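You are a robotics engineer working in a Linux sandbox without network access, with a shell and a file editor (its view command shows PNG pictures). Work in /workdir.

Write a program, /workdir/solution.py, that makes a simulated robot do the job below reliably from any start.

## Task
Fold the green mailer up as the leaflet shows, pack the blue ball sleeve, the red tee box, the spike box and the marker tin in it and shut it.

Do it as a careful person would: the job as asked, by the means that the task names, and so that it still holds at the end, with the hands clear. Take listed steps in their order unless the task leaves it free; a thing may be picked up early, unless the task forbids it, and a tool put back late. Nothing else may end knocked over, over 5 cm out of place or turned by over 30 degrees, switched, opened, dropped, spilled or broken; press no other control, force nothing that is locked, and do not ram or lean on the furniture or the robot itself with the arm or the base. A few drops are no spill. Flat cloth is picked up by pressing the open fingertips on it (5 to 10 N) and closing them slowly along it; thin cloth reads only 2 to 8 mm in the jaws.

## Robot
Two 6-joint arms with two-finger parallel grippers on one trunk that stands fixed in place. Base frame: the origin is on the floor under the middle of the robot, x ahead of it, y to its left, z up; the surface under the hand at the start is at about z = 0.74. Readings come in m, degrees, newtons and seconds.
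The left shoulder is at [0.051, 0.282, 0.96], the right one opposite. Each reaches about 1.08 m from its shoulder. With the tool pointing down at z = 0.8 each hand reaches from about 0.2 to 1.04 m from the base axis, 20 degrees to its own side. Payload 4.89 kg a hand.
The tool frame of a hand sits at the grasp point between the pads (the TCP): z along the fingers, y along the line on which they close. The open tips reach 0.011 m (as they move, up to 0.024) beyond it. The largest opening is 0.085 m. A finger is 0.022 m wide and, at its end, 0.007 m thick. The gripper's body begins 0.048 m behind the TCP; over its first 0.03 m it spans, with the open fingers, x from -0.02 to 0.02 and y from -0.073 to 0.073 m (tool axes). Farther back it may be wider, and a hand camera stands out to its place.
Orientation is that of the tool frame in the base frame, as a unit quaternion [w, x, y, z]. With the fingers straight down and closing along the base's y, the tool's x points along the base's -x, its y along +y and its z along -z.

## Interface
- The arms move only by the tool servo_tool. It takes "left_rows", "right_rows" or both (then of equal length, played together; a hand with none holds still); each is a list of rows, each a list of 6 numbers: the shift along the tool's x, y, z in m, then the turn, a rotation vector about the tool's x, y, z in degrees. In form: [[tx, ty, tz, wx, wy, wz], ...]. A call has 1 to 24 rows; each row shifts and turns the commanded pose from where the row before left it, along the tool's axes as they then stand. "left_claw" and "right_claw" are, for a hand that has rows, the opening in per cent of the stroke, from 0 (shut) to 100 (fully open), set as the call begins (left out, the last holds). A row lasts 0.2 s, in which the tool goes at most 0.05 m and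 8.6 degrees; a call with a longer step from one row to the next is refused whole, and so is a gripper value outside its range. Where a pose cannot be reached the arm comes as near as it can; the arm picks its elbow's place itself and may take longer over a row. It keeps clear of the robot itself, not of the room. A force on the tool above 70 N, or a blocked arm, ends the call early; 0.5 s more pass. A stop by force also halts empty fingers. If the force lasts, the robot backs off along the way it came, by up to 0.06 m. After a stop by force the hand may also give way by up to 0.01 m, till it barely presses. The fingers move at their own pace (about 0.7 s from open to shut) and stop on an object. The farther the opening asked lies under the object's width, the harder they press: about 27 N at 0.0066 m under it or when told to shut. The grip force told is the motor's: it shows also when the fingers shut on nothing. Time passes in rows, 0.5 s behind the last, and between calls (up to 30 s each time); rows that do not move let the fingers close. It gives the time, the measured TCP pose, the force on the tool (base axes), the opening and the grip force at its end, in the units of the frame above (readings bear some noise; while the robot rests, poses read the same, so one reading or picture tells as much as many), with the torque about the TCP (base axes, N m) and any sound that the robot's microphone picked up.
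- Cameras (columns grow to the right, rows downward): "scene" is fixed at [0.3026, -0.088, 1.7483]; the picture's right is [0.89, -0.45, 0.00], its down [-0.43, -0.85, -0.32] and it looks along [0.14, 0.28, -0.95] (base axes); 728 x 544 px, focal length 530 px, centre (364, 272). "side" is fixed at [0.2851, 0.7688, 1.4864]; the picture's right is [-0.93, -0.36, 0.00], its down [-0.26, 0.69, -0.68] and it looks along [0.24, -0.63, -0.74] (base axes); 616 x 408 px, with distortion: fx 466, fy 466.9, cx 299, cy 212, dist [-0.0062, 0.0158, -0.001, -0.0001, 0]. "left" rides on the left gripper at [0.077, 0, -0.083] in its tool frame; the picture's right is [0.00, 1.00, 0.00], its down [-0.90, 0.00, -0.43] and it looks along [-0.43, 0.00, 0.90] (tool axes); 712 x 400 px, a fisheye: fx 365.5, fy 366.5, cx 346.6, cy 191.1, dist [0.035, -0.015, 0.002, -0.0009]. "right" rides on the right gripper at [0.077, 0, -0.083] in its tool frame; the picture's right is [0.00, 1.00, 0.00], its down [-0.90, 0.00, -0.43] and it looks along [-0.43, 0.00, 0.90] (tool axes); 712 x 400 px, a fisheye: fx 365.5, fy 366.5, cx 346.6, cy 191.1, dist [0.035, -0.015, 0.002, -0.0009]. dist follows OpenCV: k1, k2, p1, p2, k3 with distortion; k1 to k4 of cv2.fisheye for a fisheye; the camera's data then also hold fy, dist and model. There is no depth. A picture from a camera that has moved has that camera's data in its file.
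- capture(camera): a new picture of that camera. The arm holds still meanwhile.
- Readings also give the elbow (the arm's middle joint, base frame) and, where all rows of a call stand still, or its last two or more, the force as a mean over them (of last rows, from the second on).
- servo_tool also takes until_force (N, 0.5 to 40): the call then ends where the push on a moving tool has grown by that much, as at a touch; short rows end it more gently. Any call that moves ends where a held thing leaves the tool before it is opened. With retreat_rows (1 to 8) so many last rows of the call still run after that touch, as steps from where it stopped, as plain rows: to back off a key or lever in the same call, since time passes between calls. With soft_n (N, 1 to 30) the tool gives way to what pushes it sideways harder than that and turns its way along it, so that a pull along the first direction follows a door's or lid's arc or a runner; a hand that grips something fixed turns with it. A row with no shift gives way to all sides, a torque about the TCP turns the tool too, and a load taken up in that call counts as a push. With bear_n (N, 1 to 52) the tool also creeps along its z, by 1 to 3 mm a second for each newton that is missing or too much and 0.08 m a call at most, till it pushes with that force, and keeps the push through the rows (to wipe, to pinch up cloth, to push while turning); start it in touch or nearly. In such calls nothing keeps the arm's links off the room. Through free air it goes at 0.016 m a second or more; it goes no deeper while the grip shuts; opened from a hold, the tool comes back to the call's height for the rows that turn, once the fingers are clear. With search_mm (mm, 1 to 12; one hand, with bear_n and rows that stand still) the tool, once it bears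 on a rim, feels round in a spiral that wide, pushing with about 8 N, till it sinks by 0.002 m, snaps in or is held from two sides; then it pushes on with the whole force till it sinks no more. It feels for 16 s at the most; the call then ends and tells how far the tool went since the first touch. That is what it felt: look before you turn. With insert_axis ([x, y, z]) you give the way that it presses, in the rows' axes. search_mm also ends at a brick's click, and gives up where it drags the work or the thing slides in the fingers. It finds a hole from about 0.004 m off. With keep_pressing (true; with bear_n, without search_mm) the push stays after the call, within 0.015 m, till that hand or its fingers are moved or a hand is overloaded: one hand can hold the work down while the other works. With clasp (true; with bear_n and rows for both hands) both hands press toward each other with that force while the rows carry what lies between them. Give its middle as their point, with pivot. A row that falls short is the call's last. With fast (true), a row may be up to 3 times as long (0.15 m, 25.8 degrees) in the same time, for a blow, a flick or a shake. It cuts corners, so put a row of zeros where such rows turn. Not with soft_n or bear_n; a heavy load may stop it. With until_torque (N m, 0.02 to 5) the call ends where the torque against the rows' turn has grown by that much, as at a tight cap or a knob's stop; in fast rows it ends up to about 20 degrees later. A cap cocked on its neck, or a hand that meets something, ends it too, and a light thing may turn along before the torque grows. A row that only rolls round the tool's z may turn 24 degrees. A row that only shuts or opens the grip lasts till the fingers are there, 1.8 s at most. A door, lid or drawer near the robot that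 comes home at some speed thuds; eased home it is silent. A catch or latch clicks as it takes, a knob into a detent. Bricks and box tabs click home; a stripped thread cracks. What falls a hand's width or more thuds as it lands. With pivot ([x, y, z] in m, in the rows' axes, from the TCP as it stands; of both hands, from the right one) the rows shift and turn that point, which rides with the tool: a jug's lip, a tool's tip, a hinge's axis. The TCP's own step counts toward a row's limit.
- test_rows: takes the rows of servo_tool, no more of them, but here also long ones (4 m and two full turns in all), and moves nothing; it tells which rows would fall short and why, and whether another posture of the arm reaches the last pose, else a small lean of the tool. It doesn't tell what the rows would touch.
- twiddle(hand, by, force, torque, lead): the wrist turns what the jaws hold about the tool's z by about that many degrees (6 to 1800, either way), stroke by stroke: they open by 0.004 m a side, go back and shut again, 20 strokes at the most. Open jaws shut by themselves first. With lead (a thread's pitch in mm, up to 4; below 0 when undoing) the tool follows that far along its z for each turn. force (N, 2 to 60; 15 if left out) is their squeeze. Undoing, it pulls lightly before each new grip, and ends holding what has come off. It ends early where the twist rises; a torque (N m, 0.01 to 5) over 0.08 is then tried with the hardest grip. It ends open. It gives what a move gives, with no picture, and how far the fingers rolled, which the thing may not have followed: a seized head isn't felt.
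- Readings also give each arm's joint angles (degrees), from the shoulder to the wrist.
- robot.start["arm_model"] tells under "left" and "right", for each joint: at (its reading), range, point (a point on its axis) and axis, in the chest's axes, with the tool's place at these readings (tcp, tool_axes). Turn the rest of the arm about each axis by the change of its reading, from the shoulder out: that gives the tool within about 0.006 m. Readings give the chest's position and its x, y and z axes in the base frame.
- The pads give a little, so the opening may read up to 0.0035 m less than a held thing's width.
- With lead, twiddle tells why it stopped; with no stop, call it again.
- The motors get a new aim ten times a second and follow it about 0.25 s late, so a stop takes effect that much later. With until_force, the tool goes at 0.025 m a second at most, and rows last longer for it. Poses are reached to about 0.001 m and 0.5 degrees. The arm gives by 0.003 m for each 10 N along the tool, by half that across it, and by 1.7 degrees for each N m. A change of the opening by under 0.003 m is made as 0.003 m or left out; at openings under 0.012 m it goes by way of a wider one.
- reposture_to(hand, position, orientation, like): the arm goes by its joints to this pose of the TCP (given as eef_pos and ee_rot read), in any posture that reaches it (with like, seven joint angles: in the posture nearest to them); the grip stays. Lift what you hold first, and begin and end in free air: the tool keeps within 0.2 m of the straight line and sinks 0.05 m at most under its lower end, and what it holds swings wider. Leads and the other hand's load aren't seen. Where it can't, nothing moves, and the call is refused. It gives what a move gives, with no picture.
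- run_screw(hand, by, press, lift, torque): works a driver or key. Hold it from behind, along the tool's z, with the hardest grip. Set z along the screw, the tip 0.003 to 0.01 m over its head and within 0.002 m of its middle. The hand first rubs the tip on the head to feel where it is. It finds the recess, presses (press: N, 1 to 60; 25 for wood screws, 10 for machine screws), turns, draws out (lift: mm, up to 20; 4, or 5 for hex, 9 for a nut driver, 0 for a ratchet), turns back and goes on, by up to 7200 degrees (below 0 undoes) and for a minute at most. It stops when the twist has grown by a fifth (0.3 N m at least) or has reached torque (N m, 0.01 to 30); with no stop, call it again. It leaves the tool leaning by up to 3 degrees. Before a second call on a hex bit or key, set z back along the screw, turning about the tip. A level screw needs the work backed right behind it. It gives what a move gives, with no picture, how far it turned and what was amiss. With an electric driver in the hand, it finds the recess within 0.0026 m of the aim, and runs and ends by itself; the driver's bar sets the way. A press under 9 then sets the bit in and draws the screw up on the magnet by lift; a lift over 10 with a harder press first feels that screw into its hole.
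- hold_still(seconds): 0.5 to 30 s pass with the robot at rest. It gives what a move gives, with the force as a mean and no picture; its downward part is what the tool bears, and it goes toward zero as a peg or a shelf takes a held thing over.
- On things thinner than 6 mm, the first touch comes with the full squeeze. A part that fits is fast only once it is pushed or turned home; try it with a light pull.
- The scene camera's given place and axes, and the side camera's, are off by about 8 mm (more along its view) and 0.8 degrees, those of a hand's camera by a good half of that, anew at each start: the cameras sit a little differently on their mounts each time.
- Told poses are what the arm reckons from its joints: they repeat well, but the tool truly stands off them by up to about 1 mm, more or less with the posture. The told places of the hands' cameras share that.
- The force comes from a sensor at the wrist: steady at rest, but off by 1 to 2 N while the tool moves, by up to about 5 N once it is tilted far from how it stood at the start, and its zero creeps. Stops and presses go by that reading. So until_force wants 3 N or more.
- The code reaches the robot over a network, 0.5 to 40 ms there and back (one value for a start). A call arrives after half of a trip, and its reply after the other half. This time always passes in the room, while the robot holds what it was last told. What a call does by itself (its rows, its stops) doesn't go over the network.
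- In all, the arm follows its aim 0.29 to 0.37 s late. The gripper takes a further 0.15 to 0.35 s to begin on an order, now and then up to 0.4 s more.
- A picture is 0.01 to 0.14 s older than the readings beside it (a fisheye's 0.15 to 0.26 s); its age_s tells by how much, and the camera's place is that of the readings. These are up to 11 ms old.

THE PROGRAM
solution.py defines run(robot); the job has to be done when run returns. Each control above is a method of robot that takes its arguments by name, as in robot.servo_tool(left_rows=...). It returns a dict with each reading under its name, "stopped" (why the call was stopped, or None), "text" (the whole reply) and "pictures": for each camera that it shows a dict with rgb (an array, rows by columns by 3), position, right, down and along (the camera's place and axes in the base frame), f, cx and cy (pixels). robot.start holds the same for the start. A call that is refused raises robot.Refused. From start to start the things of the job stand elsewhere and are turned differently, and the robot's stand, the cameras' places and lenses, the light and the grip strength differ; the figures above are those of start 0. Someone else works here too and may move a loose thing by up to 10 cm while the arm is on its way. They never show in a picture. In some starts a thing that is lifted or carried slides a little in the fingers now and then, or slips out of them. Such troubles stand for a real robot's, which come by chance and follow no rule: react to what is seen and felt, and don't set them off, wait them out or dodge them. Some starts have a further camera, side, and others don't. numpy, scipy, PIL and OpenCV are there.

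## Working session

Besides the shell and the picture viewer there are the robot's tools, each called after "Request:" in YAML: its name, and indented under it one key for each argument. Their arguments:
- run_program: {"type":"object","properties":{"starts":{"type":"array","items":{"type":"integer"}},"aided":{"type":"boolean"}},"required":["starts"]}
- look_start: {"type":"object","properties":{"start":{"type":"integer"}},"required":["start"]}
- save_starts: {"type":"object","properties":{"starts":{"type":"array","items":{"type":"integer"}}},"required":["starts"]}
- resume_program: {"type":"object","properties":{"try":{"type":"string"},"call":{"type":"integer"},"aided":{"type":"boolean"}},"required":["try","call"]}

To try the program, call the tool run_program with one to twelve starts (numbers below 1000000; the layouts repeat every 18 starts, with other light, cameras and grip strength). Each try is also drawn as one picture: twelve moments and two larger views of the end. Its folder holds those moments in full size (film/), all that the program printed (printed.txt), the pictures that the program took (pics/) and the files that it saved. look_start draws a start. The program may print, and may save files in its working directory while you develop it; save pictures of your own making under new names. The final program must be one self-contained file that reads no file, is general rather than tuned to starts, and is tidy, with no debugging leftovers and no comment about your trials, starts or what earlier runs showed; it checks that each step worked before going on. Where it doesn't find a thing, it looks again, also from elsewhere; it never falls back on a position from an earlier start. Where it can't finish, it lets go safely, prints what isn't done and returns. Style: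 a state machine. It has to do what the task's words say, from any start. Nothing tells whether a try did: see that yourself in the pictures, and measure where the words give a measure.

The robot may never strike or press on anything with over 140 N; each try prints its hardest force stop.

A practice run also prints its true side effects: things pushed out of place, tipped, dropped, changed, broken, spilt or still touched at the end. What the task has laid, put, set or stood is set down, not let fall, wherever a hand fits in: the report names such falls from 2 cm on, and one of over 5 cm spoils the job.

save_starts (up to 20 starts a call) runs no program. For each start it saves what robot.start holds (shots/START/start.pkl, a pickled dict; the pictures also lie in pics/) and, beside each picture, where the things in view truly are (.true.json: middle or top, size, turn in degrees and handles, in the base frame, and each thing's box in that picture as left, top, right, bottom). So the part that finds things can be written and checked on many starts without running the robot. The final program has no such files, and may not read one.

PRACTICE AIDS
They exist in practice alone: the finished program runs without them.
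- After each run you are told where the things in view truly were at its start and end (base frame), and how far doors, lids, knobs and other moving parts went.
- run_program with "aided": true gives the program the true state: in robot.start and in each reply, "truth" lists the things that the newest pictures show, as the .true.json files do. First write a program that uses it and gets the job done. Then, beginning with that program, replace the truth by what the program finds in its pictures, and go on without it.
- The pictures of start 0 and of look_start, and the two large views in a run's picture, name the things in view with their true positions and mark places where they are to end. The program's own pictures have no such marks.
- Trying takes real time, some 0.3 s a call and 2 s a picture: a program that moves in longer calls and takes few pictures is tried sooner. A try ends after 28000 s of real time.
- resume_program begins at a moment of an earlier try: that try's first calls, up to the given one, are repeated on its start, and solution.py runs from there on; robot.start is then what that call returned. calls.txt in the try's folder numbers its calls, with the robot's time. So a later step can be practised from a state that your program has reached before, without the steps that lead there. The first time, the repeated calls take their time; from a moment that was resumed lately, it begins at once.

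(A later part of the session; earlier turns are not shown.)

View /workdir/v/scenes0.png

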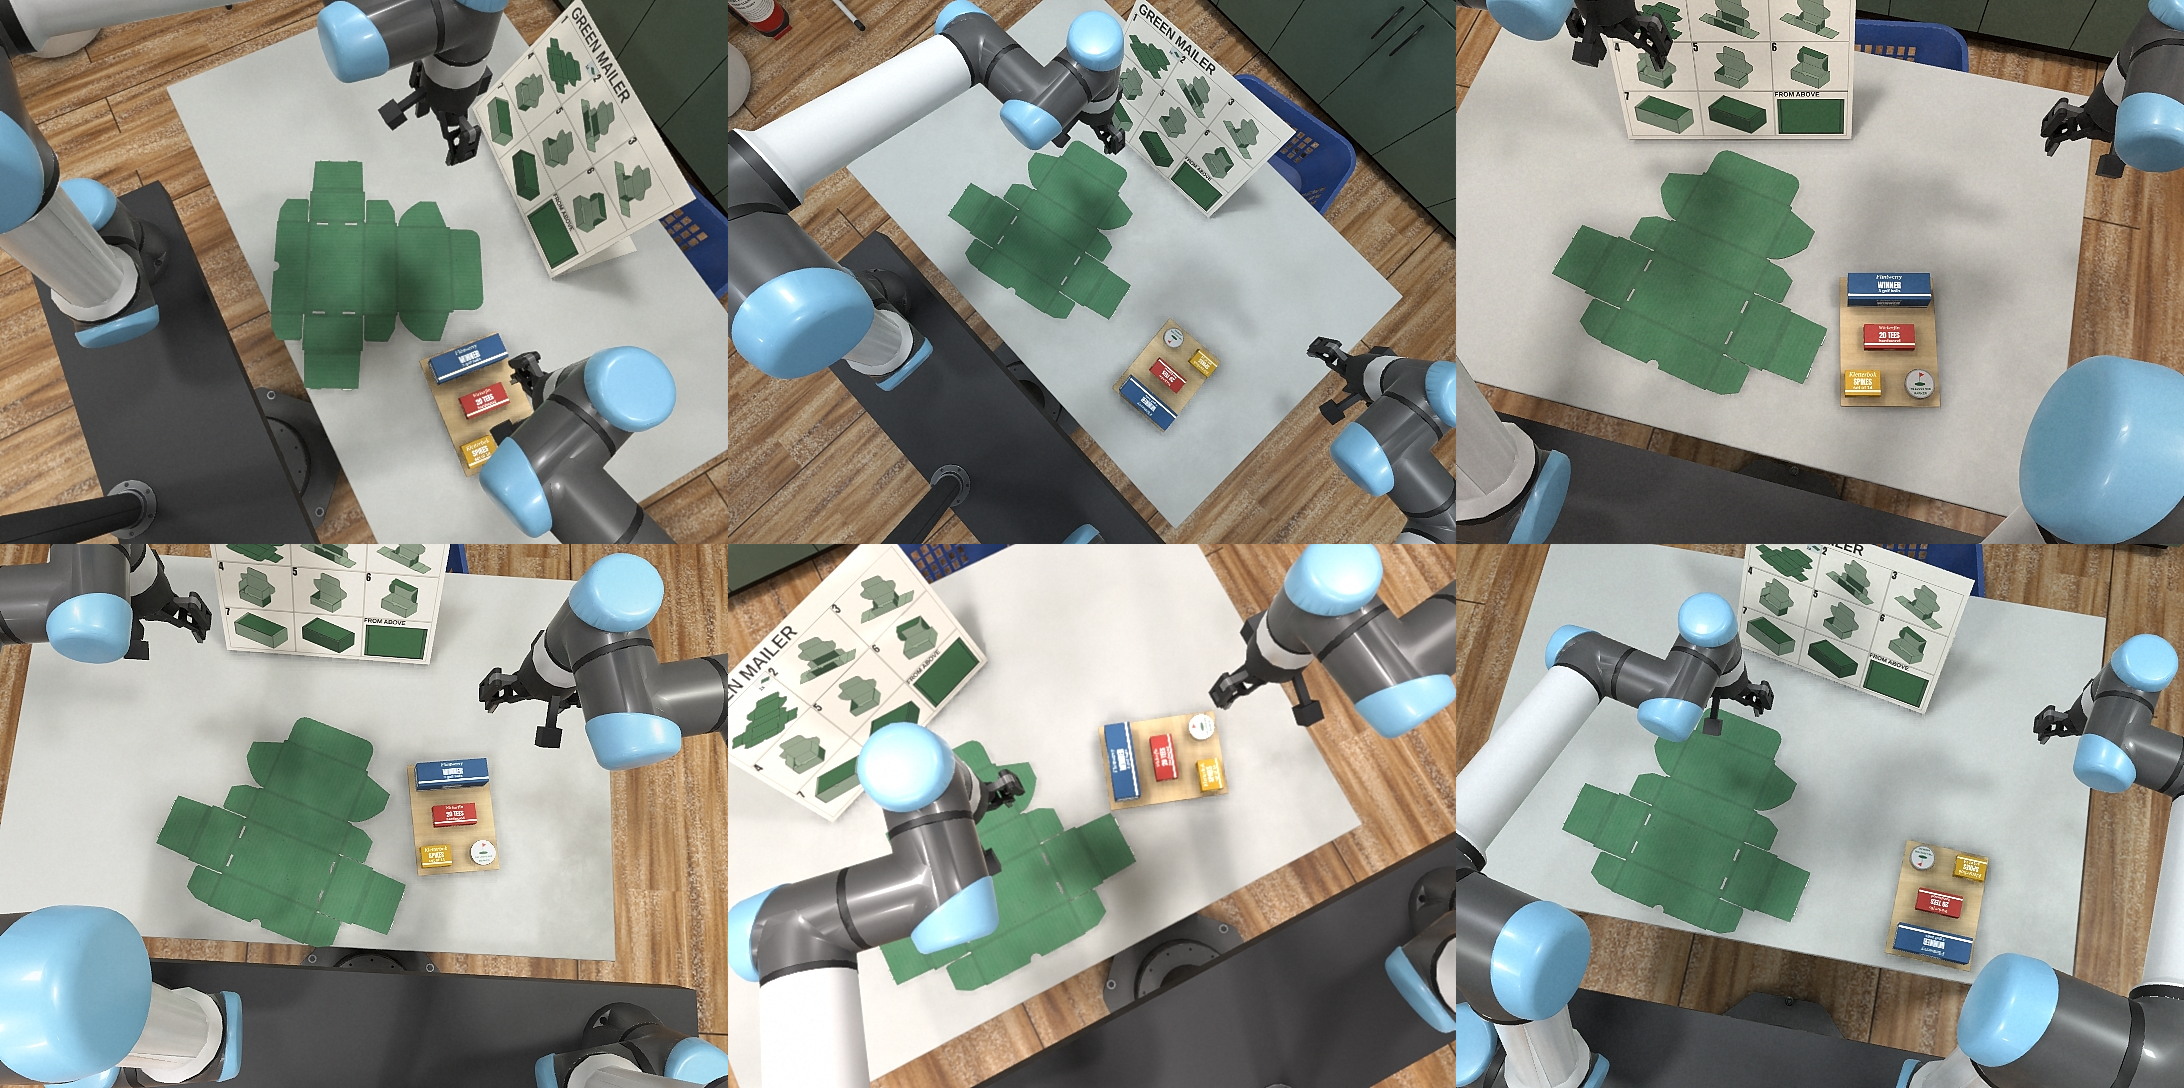

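View /workdir/v/scenes1.png

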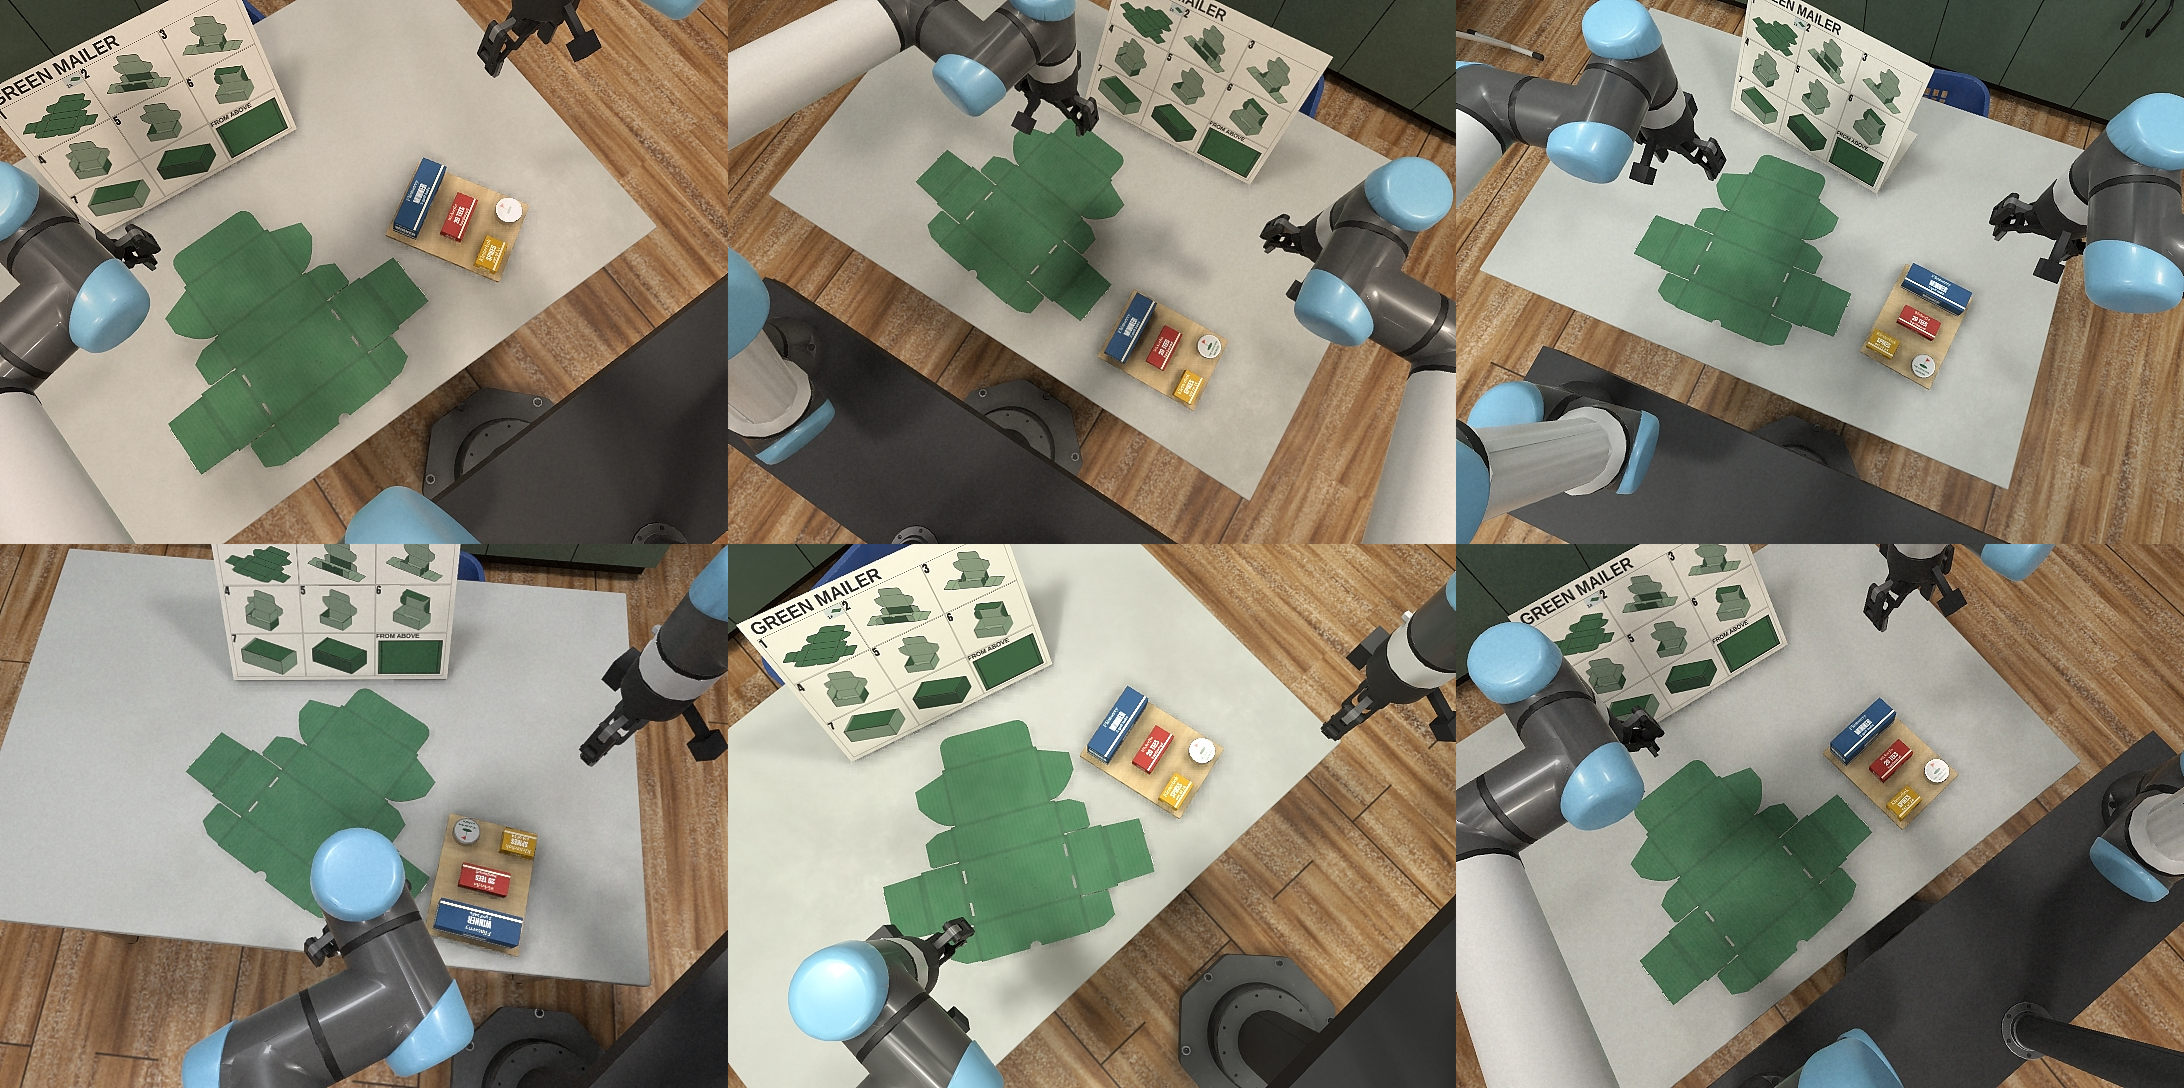

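View /workdir/v/scenes2.png

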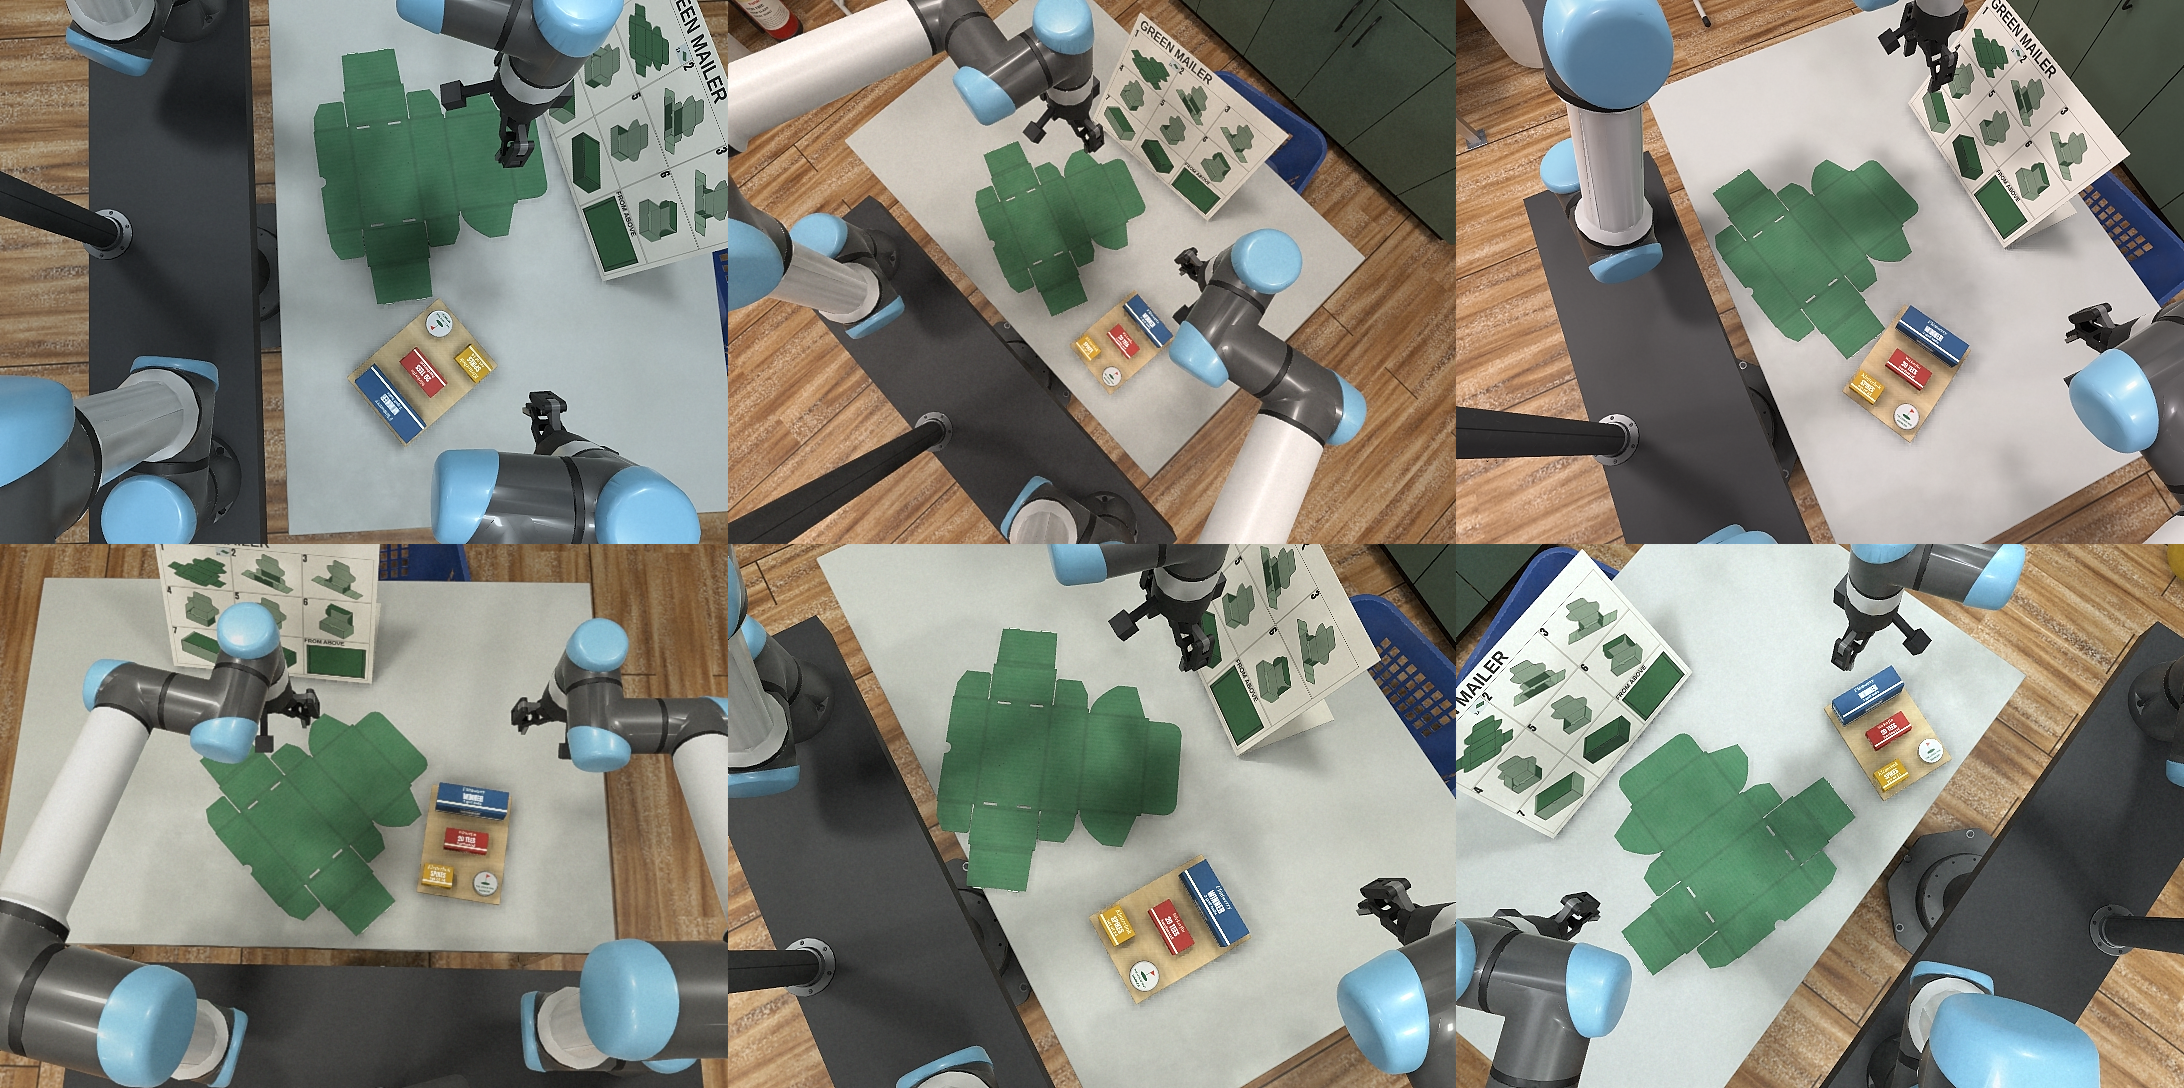

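```bash
cd /workdir; python3 -c "
from PIL import Image
im=Image.open('shots/10/pics/000_scene.png').convert('RGB')
im.crop((0,0,340,230)).resize((1700,1150),Image.LANCZOS).save('v/leaf.png')
im=Image.open('shots/6/pics/000_scene.png').convert('RGB')
im.crop((150,190,450,490)).resize((1200,1200),Image.LANCZOS).save('v/blank.png')
"
python3 - <<'E'
import json,glob,pickle
seen={}
for s in range(18):
    for f in glob.glob(f'/workdir/shots/{s}/pics/*.true.json'):
        for t in json.load(open(f))['things']: 
            if t['name'] not in seen: seen[t['name']]=(s,t)
for n,(s,t) in seen.items(): print(s,t)
E
```

```text
0 {'name': 'green mailer', 'centre': [0.405, 0.245, 0.741], 'size': [0.201, 0.113, 0.003], 'yaw': -118.0, 'tilt': 0, 'foot_top_z': [0.74, 0.743], 'box': [279, 229, 395, 324]}
0 {'name': 'blue ball sleeve', 'centre': [0.54, -0.038, 0.772], 'size': [0.135, 0.046, 0.046], 'yaw': -6.0, 'tilt': 0, 'foot_top_z': [0.749, 0.795], 'box': [290, 134, 351, 177]}
0 {'name': 'green mailer inside', 'top': [0.408, 0.243, 0.743], 'size': [0.157, 0.086], 'yaw': -118.0}
0 {'name': 'red tee box', 'centre': [0.531, -0.115, 0.76], 'size': [0.082, 0.04, 0.022], 'yaw': -6.0, 'tilt': 0, 'foot_top_z': [0.749, 0.771], 'box': [316, 128, 352, 149]}
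0 {'name': 'spike box', 'centre': [0.478, -0.187, 0.762], 'size': [0.056, 0.04, 0.026], 'yaw': -6.0, 'tilt': 0, 'foot_top_z': [0.749, 0.775], 'box': [349, 117, 376, 140]}
0 {'name': 'marker tin', 'centre': [0.568, -0.197, 0.759], 'size': [0.048, 0.048, 0.02], 'yaw': -6.0, 'tilt': 0, 'foot_top_z': [0.749, 0.769], 'box': [321, 111, 339, 127]}
0 {'name': 'prize goods board', 'centre': [0.531, -0.115, 0.744], 'size': [0.16, 0.22, 0.009], 'yaw': -6.0, 'tilt': 0, 'foot_top_z': [0.74, 0.749], 'box': [284, 116, 379, 184]}
0 {'name': 'green mailer right lid wing', 'centre': [0.509, 0.06, 0.741], 'handles': [[0.507, 0.033, 0.741]], 'moves': 'turns', 'axis': [-0.89, 0.47, 0.0], 'pivot': [0.519, 0.083, 0.741], 'now': 0.0, 'shut_open': [90.0, 0.0], 'box': [296, 182, 332, 214]}
0 {'name': 'green mailer left lid wing', 'centre': [0.616, 0.263, 0.741], 'handles': [[0.637, 0.28, 0.741]], 'moves': 'turns', 'axis': [0.89, -0.47, 0.0], 'pivot': [0.603, 0.242, 0.741], 'now': 0.0, 'shut_open': [90.0, 0.0], 'box': [214, 229, 261, 263]}
0 {'name': 'green mailer left back ear', 'centre': [0.54, 0.312, 0.741], 'handles': [[0.546, 0.331, 0.741]], 'moves': 'turns', 'axis': [0.89, -0.47, 0.0], 'pivot': [0.53, 0.289, 0.741], 'now': 0.0, 'shut_open': [90.0, 0.0], 'box': [243, 261, 279, 296]}
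0 {'name': 'green mailer lid', 'centre': [0.563, 0.162, 0.741], 'moves': 'turns', 'axis': [-0.47, -0.89, 0.0], 'pivot': [0.514, 0.187, 0.741], 'now': -0.0, 'shut_open': [90.0, 0.0], 'box': [229, 187, 327, 258]}
0 {'name': 'green mailer back wall', 'centre': [0.484, 0.203, 0.741], 'moves': 'turns', 'axis': [-0.47, -0.89, 0.0], 'pivot': [0.455, 0.218, 0.741], 'now': -0.0, 'shut_open': [90.0, 0.0], 'box': [258, 212, 352, 282]}
0 {'name': 'green mailer tuck flap', 'centre': [0.638, 0.122, 0.741], 'handles': [[0.657, 0.112, 0.741]], 'moves': 'turns', 'axis': [-0.47, -0.89, 0.0], 'pivot': [0.611, 0.136, 0.741], 'now': -0.0, 'shut_open': [90.0, 0.0], 'box': [219, 177, 292, 226]}
0 {'name': 'green mailer right back ear', 'centre': [0.426, 0.095, 0.741], 'handles': [[0.414, 0.08, 0.741]], 'moves': 'turns', 'axis': [-0.89, 0.47, 0.0], 'pivot': [0.44, 0.116, 0.741], 'now': 0.0, 'shut_open': [90.0, 0.0], 'box': [331, 205, 367, 229]}
0 {'name': 'green mailer left outer wall', 'centre': [0.467, 0.364, 0.741], 'moves': 'turns', 'axis': [0.89, -0.47, 0.0], 'pivot': [0.452, 0.334, 0.741], 'now': -0.0, 'shut_open': [90.0, 0.0], 'box': [250, 283, 320, 347]}
0 {'name': 'green mailer left wall top', 'centre': [0.484, 0.396, 0.741], 'moves': 'turns', 'axis': [0.89, -0.47, 0.0], 'pivot': [0.483, 0.393, 0.741], 'now': 0.0, 'shut_open': [90.0, 0.0], 'box': [249, 304, 290, 348]}
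1 {'name': 'mailer leaflet', 'centre': [0.864, 0.252, 0.873], 'size': [0.42, 0.193, 0.265], 'yaw': -87.0, 'tilt': 0, 'foot_top_z': [0.74, 1.005], 'box': [391, 3, 588, 227]}
1 {'name': 'green mailer right outer wall', 'centre': [0.447, 0.136, 0.741], 'moves': 'turns', 'axis': [-0.97, -0.24, 0.0], 'pivot': [0.438, 0.169, 0.741], 'now': -0.0, 'shut_open': [90.0, 0.0], 'box': [260, 208, 325, 252]}
2 {'name': 'green mailer left inner wall', 'centre': [0.45, 0.41, 0.741], 'handles': [[0.455, 0.435, 0.741]], 'moves': 'turns', 'axis': [0.98, -0.17, 0.0], 'pivot': [0.445, 0.377, 0.741], 'now': 0.0, 'shut_open': [90.0, 0.0], 'box': [476, 246, 514, 295]}
4 {'name': 'green mailer right wall top', 'centre': [0.43, 0.081, 0.741], 'moves': 'turns', 'axis': [-1.0, 0.0, 0.0], 'pivot': [0.43, 0.084, 0.741], 'now': 0.0, 'shut_open': [90.0, 0.0], 'box': [317, 226, 357, 251]}
4 {'name': 'green mailer right inner wall', 'centre': [0.43, 0.044, 0.741], 'handles': [[0.43, 0.019, 0.741]], 'moves': 'turns', 'axis': [-1.0, 0.0, 0.0], 'pivot': [0.43, 0.077, 0.741], 'now': 0.0, 'shut_open': [90.0, 0.0], 'box': [320, 214, 375, 250]}
8 {'name': 'green mailer left front ear', 'centre': [0.37, 0.393, 0.741], 'handles': [[0.374, 0.412, 0.741]], 'moves': 'turns', 'axis': [1.0, -0.02, 0.0], 'pivot': [0.368, 0.368, 0.741], 'now': -0.0, 'shut_open': [90.0, 0.0], 'box': [317, 288, 354, 311]}
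8 {'name': 'green mailer front wall', 'centre': [0.367, 0.271, 0.741], 'moves': 'turns', 'axis': [0.02, 1.0, 0.0], 'pivot': [0.4, 0.27, 0.741], 'now': 0.0, 'shut_open': [90.0, 0.0], 'box': [323, 234, 377, 296]}
9 {'name': 'green mailer right front ear', 'centre': [0.631, 0.156, 0.741], 'handles': [[0.613, 0.147, 0.741]], 'moves': 'turns', 'axis': [-0.25, 0.97, 0.0], 'pivot': [0.655, 0.164, 0.741], 'now': -0.0, 'shut_open': [90.0, 0.0], 'box': [328, 277, 363, 308]}
```

View /workdir/v/leaf.png

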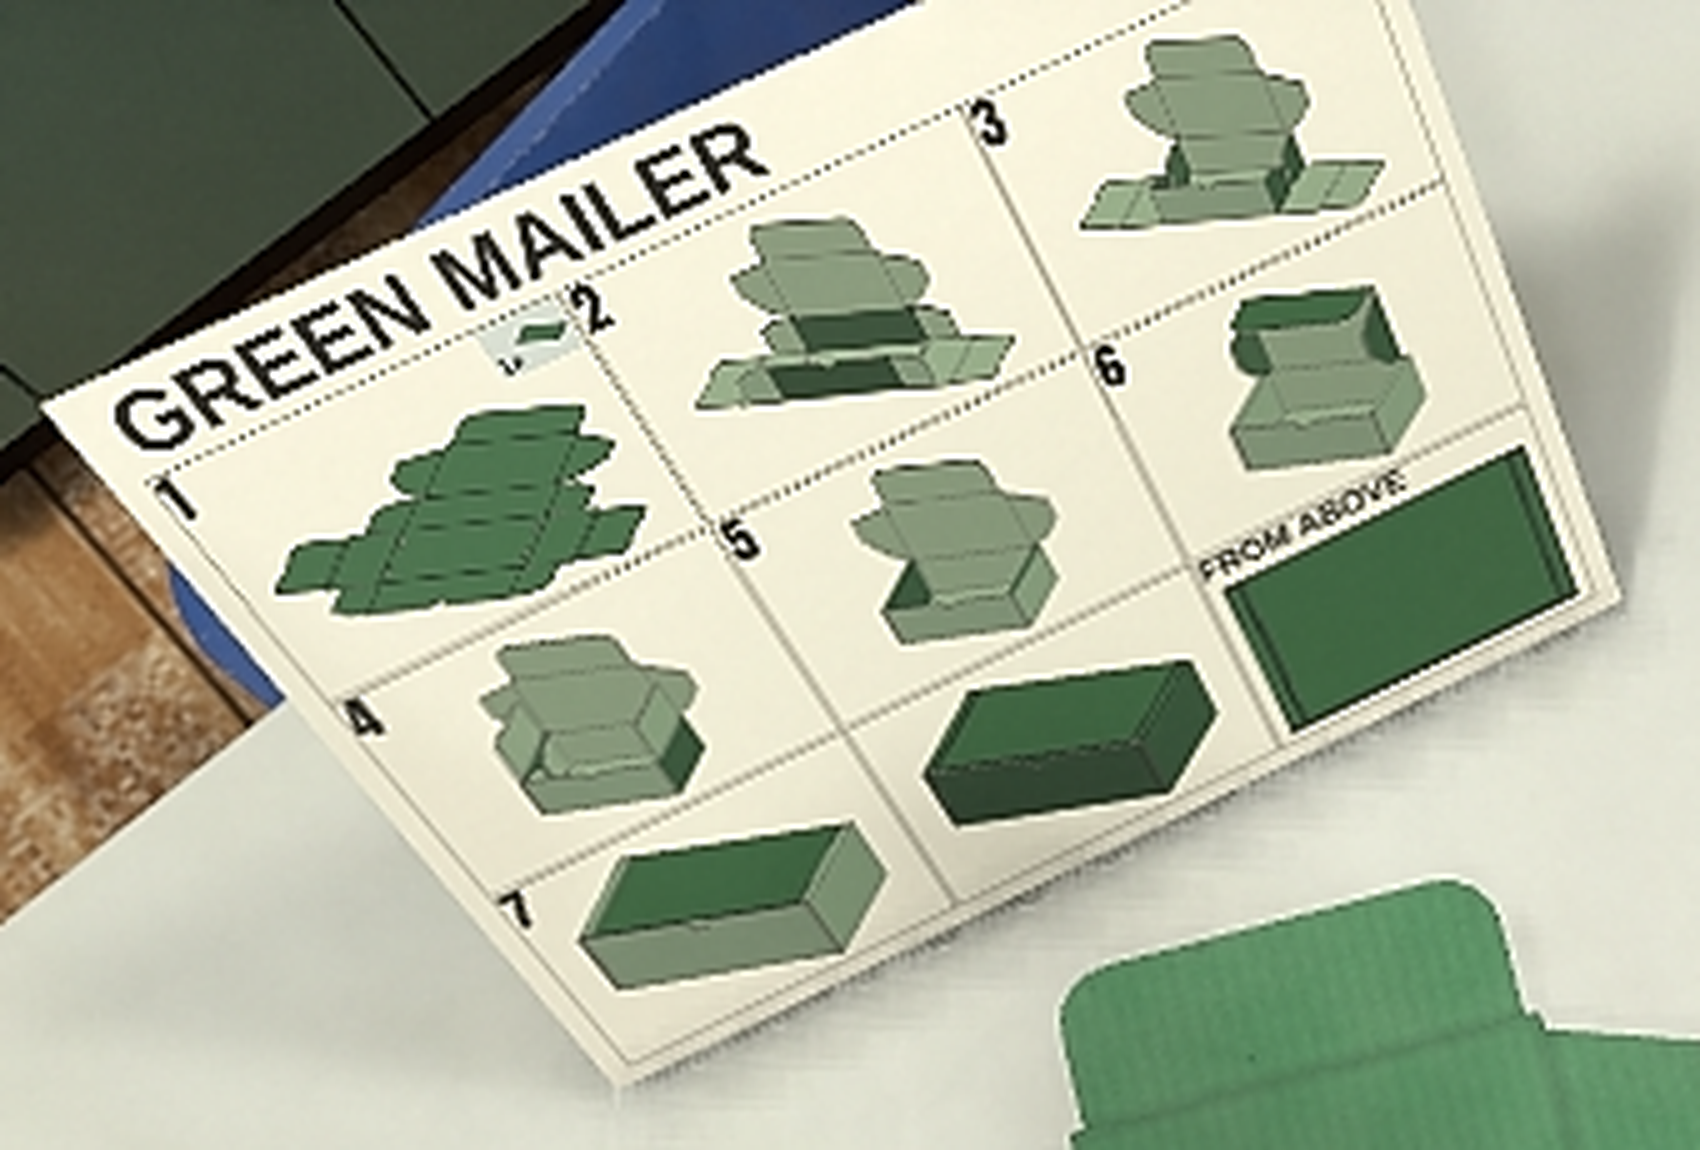

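View /workdir/v/blank.png

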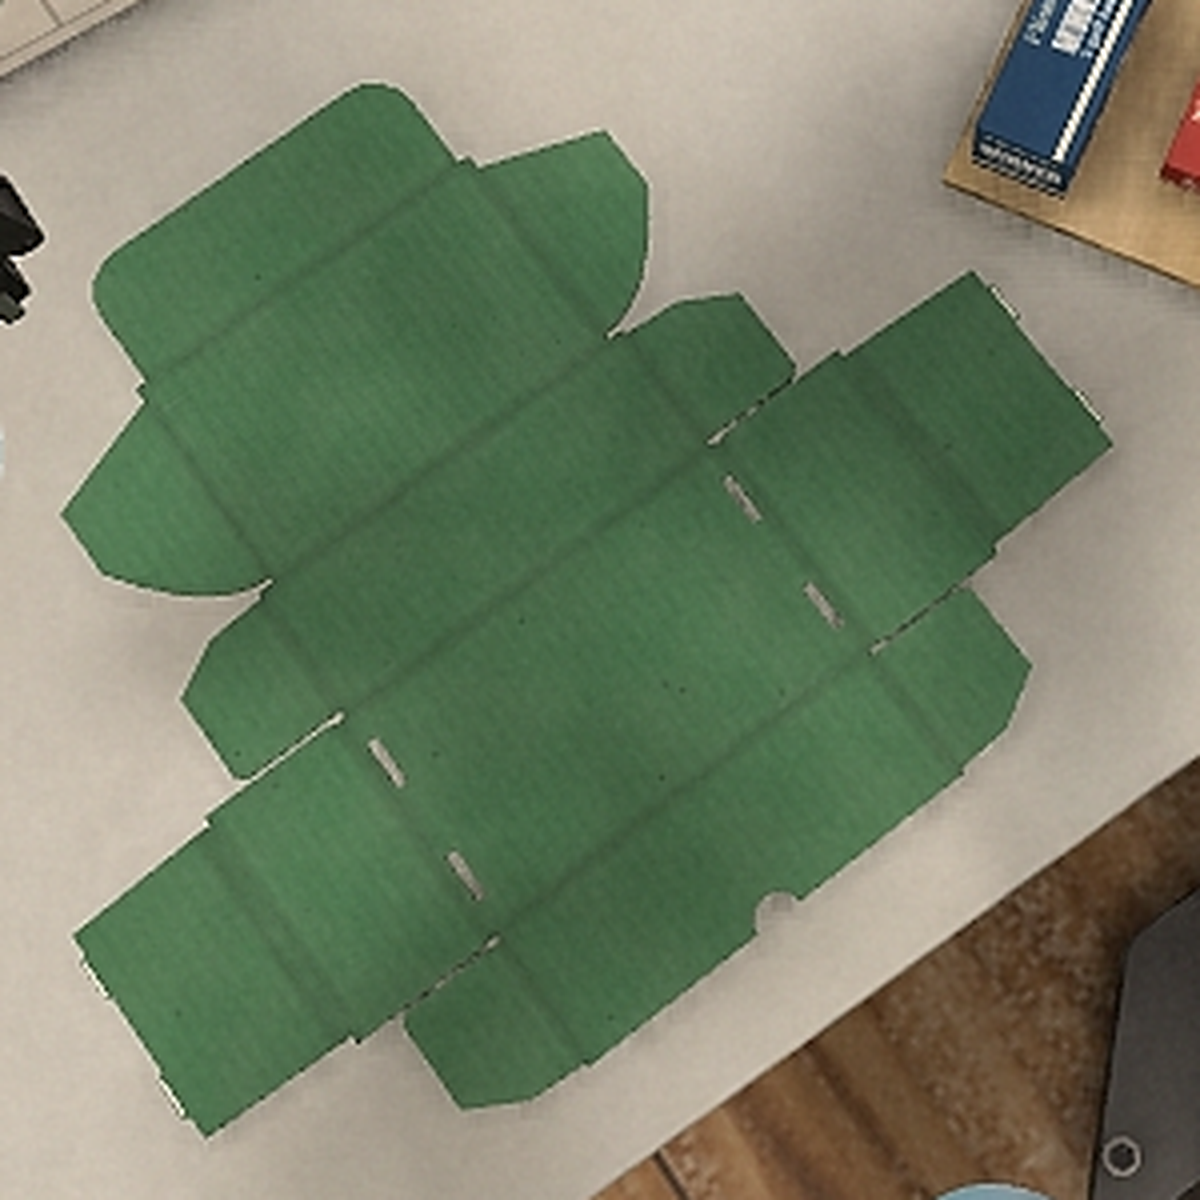

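```bash
mkdir -p /workdir/dev; cd /workdir/dev; cat > ../solution.py <<'E'
import numpy as np, time, json
from scipy.spatial.transform import Rotation as Rot

def quat_R(q): return Rot.from_quat([q[1],q[2],q[3],q[0]]).as_matrix()
def Rz(d): return Rot.from_euler('z',d,degrees=True).as_matrix()
def Ry(d): return Rot.from_euler('y',d,degrees=True).as_matrix()
def Rx(d): return Rot.from_euler('x',d,degrees=True).as_matrix()
DOWN=np.diag([-1.,1,-1])
class B:
    def __init__(s,robot):
        s.robot=robot; s.r=robot.start
    def pose(s,h): return np.array(s.r[h+'_eef_pos']),quat_R(s.r[h+'_ee_rot'])
    def rows(s,h,p,R,step=0.04):
        p0,R0=s.pose(h)
        w=Rot.from_matrix(R0.T@R).as_rotvec(degrees=True)
        n=int(max(1,np.ceil(np.linalg.norm(p-p0)/step),np.ceil(np.linalg.norm(w)/8)))
        out=[];Rc=R0
        for i in range(n):
            out.append([float(x) for x in list(Rc.T@(p-p0)/n)+list(w/n)])
            Rc=Rc@Rot.from_rotvec(w/n,degrees=True).as_matrix()
        return out
    def go(s,h,p,R,claw=None,step=0.04,**kw):
        a={h+'_rows':s.rows(h,np.array(p),R,step)}
        if claw is not None: a[h+'_claw']=claw
        t=time.time()
        s.r=s.robot.servo_tool(**a,**kw)
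        print('go',h,np.round(p,4),'->',s.r[h+'_eef_pos'],s.r[h+'_contact_force'],s.r['stopped'],'t',s.r['t'],'real',round(time.time()-t,2),list(s.r['pictures']))
def run(robot):
    b=B(robot)
    print([k for k in dir(robot) if not k.startswith('_')])
    print(list(robot.start))
    b.go('left',[0.5,0.25,0.92],DOWN@np.eye(3))
    print(b.r['text']); print(list(b.r)); print(b.r.get('truth'))
    Rc=Ry(25.5)@DOWN
    # camera straight down
    def camat(x,y,z):
        return np.array([x,y,z])-Rc@np.array([0.077,0,-0.083])
    for (x,y,z) in [(0.48,0.252,1.15),(0.40,0.35,0.93),(0.40,0.15,0.93),(0.5,0.15,0.93),(0.5,0.35,0.93),(0.63,0.3,0.93),(0.63,0.2,0.93)]:
        b.go('left',camat(x,y,z),Rc)
        t=time.time()
        r=robot.capture(camera='left')
        print('cap',time.time()-t,r['t'],{k:v for k,v in r['pictures']['left'].items() if k!='rgb'})
    print(r['text']); print(r.get('truth'))
    r=robot.test_rows(left_rows=[[0,0,0.1,0,0,0],[0,-0.4,0,0,0,0],[0,0,0,0,0,200]])
    print(r)
    b.go('left',[0.45,0.25,0.9],DOWN,claw=0)
    b.go('left',[0.45,0.25,0.78],DOWN,claw=0)
    b.go('left',[0.45,0.25,0.74],DOWN,step=0.004,until_force=4)
    print(b.r['text'])
    for i in range(3):
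        b.r=robot.servo_tool(left_rows=[[0,0,0.001,0,0,0],[0]*6,[0]*6]); print(b.r['left_eef_pos'],b.r['left_contact_force'],b.r['t'])
    for i in range(3):
        b.r=robot.servo_tool(left_rows=[[0]*6,[0]*6]); print(b.r['left_eef_pos'],b.r['left_contact_force'],b.r['t'])
    b.r=robot.servo_tool(right_rows=[[0]*6,[0]*6]); print(b.r['left_eef_pos'],b.r['left_contact_force'],b.r['t'])
    b.r=robot.servo_tool(left_rows=[[0,0,-0.02,0,0,0]]); print(b.r['left_eef_pos'],b.r['left_contact_force'],b.r['t'])
    b.go('left',[0.45,0.25,0.9],DOWN,claw=100)
E
```

```text
(no output)
```

Request:
run_program:
  starts: [4]
  aided: true

```text
start 4: the program crashed; ended at 3 s after 3 calls; force stops 0; side effects: none; picture: runs/002_start4/film.png
truly, at the start (base frame, m): green mailer middle [0.429, 0.252, 0.741], turned -90.0 degrees; blue ball sleeve middle [0.549, -0.045, 0.772], turned -19.0 degrees; green mailer inside top [0.433, 0.252, 0.743], turned -90.0 degrees; red tee box middle [0.524, -0.119, 0.76], turned -19.0 degrees; spike box middle [0.457, -0.178, 0.762], turned -19.0 degrees; marker tin middle [0.543, -0.207, 0.759], turned -19.0 degrees; prize goods board middle [0.524, -0.119, 0.744], turned -19.0 degrees; green mailer back wall middle [0.519, 0.252, 0.741], turned to -0.0 degrees (shut 90.0, open 0.0); green mailer right back ear middle [0.518, 0.13, 0.741], turned to 0.0 degrees (shut 90.0, open 0.0); green mailer lid middle [0.608, 0.253, 0.741], turned to -0.0 degrees (shut 90.0, open 0.0); green mailer right lid wing middle [0.608, 0.138, 0.741], turned to 0.0 degrees (shut 90.0, open 0.0); green mailer right outer wall middle [0.43, 0.118, 0.741], turned to -0.0 degrees (shut 90.0, open 0.0); green mailer right wall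 top middle [0.43, 0.081, 0.741], turned to 0.0 degrees (shut 90.0, open 0.0); green mailer left back ear middle [0.517, 0.375, 0.741], turned to 0.0 degrees (shut 90.0, open 0.0); green mailer tuck flap middle [0.692, 0.253, 0.741], turned to -0.0 degrees (shut 90.0, open 0.0); green mailer right inner wall middle [0.43, 0.044, 0.741], turned to 0.0 degrees (shut 90.0, open 0.0)
truly, at the end (base frame, m): green mailer middle [0.429, 0.252, 0.741], turned -90.0 degrees; blue ball sleeve middle [0.549, -0.045, 0.772], turned -19.0 degrees; green mailer inside top [0.433, 0.252, 0.743], turned -90.0 degrees; red tee box middle [0.524, -0.119, 0.76], turned -19.0 degrees; spike box middle [0.457, -0.178, 0.762], turned -19.0 degrees; marker tin middle [0.543, -0.207, 0.759], turned -19.0 degrees; prize goods board middle [0.524, -0.119, 0.744], turned -19.0 degrees; green mailer back wall middle [0.519, 0.252, 0.741], turned to -0.0 degrees (shut 90.0, open 0.0); green mailer lid middle [0.608, 0.253, 0.741], turned to -0.0 degrees (shut 90.0, open 0.0); green mailer right back ear middle [0.518, 0.13, 0.741], turned to 0.0 degrees (shut 90.0, open 0.0); green mailer left back ear middle [0.517, 0.375, 0.741], turned to 0.0 degrees (shut 90.0, open 0.0); green mailer right lid wing middle [0.608, 0.138, 0.741], turned to 0.0 degrees (shut 90.0, open 0.0); green mailer left lid wing middle [0.607, 0.367, 0.741], turned to 0.0 degrees (shut 90.0, open 0.0); green mailer right outer wall middle [0.43, 0.118, 0.741], turned to -0.0 degrees (shut 90.0, open 0.0); green mailer left outer wall middle [0.429, 0.387, 0.741], turned to -0.0 degrees (shut 90.0, open 0.0); green mailer front wall middle [0.339, 0.252, 0.741], turned to 0.0 degrees (shut 90.0, open 0.0)
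truly, parts that move: green mailer back wall turns from 90 (shut) to 0 (open) degrees: -0 at the start, -0 to -0 on the way, -0 at the end; green mailer right back ear turns from 90 (shut) to 0 (open) degrees: 0 at the start, 0 to 0 on the way, 0 at the end; green mailer lid turns from 90 (shut) to 0 (open) degrees: -0 at the start, -0 to -0 on the way, -0 at the end; green mailer right lid wing turns from 90 (shut) to 0 (open) degrees: 0 at the start, 0 to 0 on the way, 0 at the end; green mailer right outer wall turns from 90 (shut) to 0 (open) degrees: -0 at the start, -0 to -0 on the way, -0 at the end; green mailer right wall top turns from 90 (shut) to 0 (open) degrees: 0 at the start, 0 to 0 on the way, 0 at the end; green mailer left back ear turns from 90 (shut) to 0 (open) degrees: 0 at the start, 0 to 0 on the way, 0 at the end; green mailer tuck flap turns from 90 (shut) to 0 (open) degrees: -0 at the start, -0 to -0 on the way, -0 at the end
centre': [0.519, 0.252, 0.741], 'moves': 'turns', 'axis': [0.0, -1.0, 0.0], 'pivot': [0.486, 0.252, 0.741], 'now': -0.0, 'shut_open': [90.0, 0.0]}, {'name': 'green mailer lid', 'centre': [0.608, 0.253, 0.741], 'moves': 'turns', 'axis': [0.0, -1.0, 0.0], 'pivot': [0.553, 0.253, 0.741], 'now': -0.0, 'shut_open': [90.0, 0.0]}, {'name': 'green mailer right back ear', 'centre': [0.518, 0.13, 0.741], 'handles': [[0.514, 0.11, 0.741]], 'moves': 'turns', 'axis': [-1.0, 0.0, 0.0], 'pivot': [0.52, 0.155, 0.741], 'now': 0.0, 'shut_open': [90.0, 0.0]}, {'name': 'green mailer left back ear', 'centre': [0.517, 0.375, 0.741], 'handles': [[0.513, 0.394, 0.741]], 'moves': 'turns', 'axis': [1.0, 0.0, 0.0], 'pivot': [0.519, 0.35, 0.741], 'now': 0.0, 'shut_open': [90.0, 0.0]}, {'name': 'green mailer right outer wall', 'centre': [0.43, 0.118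, 0.741], 'moves': 'turns', 'axis': [-1.0, 0.0, 0.0], 'pivot': [0.429, 0.151, 0.741], 'now': -0.0, 'shut_open': [90.0, 0.0]}, {'name': 'green mailer left outer wall', 'centre': [0.429, 0.387, 0.741], 'moves': 'turns', 'axis': [1.0, 0.0, 0.0], 'pivot': [0.429, 0.353, 0.741], 'now': -0.0, 'shut_open': [90.0, 0.0]}, {'name': 'green mailer right lid wing', 'centre': [0.608, 0.138, 0.741], 'handles': [[0.619, 0.113, 0.741]], 'moves': 'turns', 'axis': [-1.0, 0.0, 0.0], 'pivot': [0.606, 0.163, 0.741], 'now': 0.0, 'shut_open': [90.0, 0.0]}, {'name': 'green mailer left lid wing', 'centre': [0.607, 0.367, 0.741], 'handles': [[0.618, 0.392, 0.741]], 'moves': 'turns', 'axis': [1.0, 0.0, 0.0], 'pivot': [0.606, 0.342, 0.741], 'now': 0.0, 'shut_open': [90.0, 0.0]}, {'name': 'green mailer front wall', 'centre': [0.339, 0.252, 0.741], 'moves': 'turns', 'axis': [0.0, 1.0, 0.0], 'pivot': [0.373, 0.252, 0.741], 'now': 0.0, 'shut_open': [90.0, 0.0]}, {'name': 'green mailer right wall top', 'centre': [0.43, 0.081, 0.741], 'moves': 'turns', 'axis': [-1.0, 0.0, 0.0], 'pivot': [0.43, 0.084, 0.741], 'now': 0.0, 'shut_open': [90.0, 0.0]}]
go left [0.5138 0.252  1.0419] -> [0.5141, 0.2516, 1.0417] [0.7, -0.3, 0.5] None t 2.9 real 1.67 []
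Traceback (most recent call last):
  File "solution.py", line 42, in run
    print('cap',time.time()-t,r['t'],{k:v for k,v in r['pictures']['left'].items() if k!='rgb'})
                              ~^^^^^
KeyError: 't'
```

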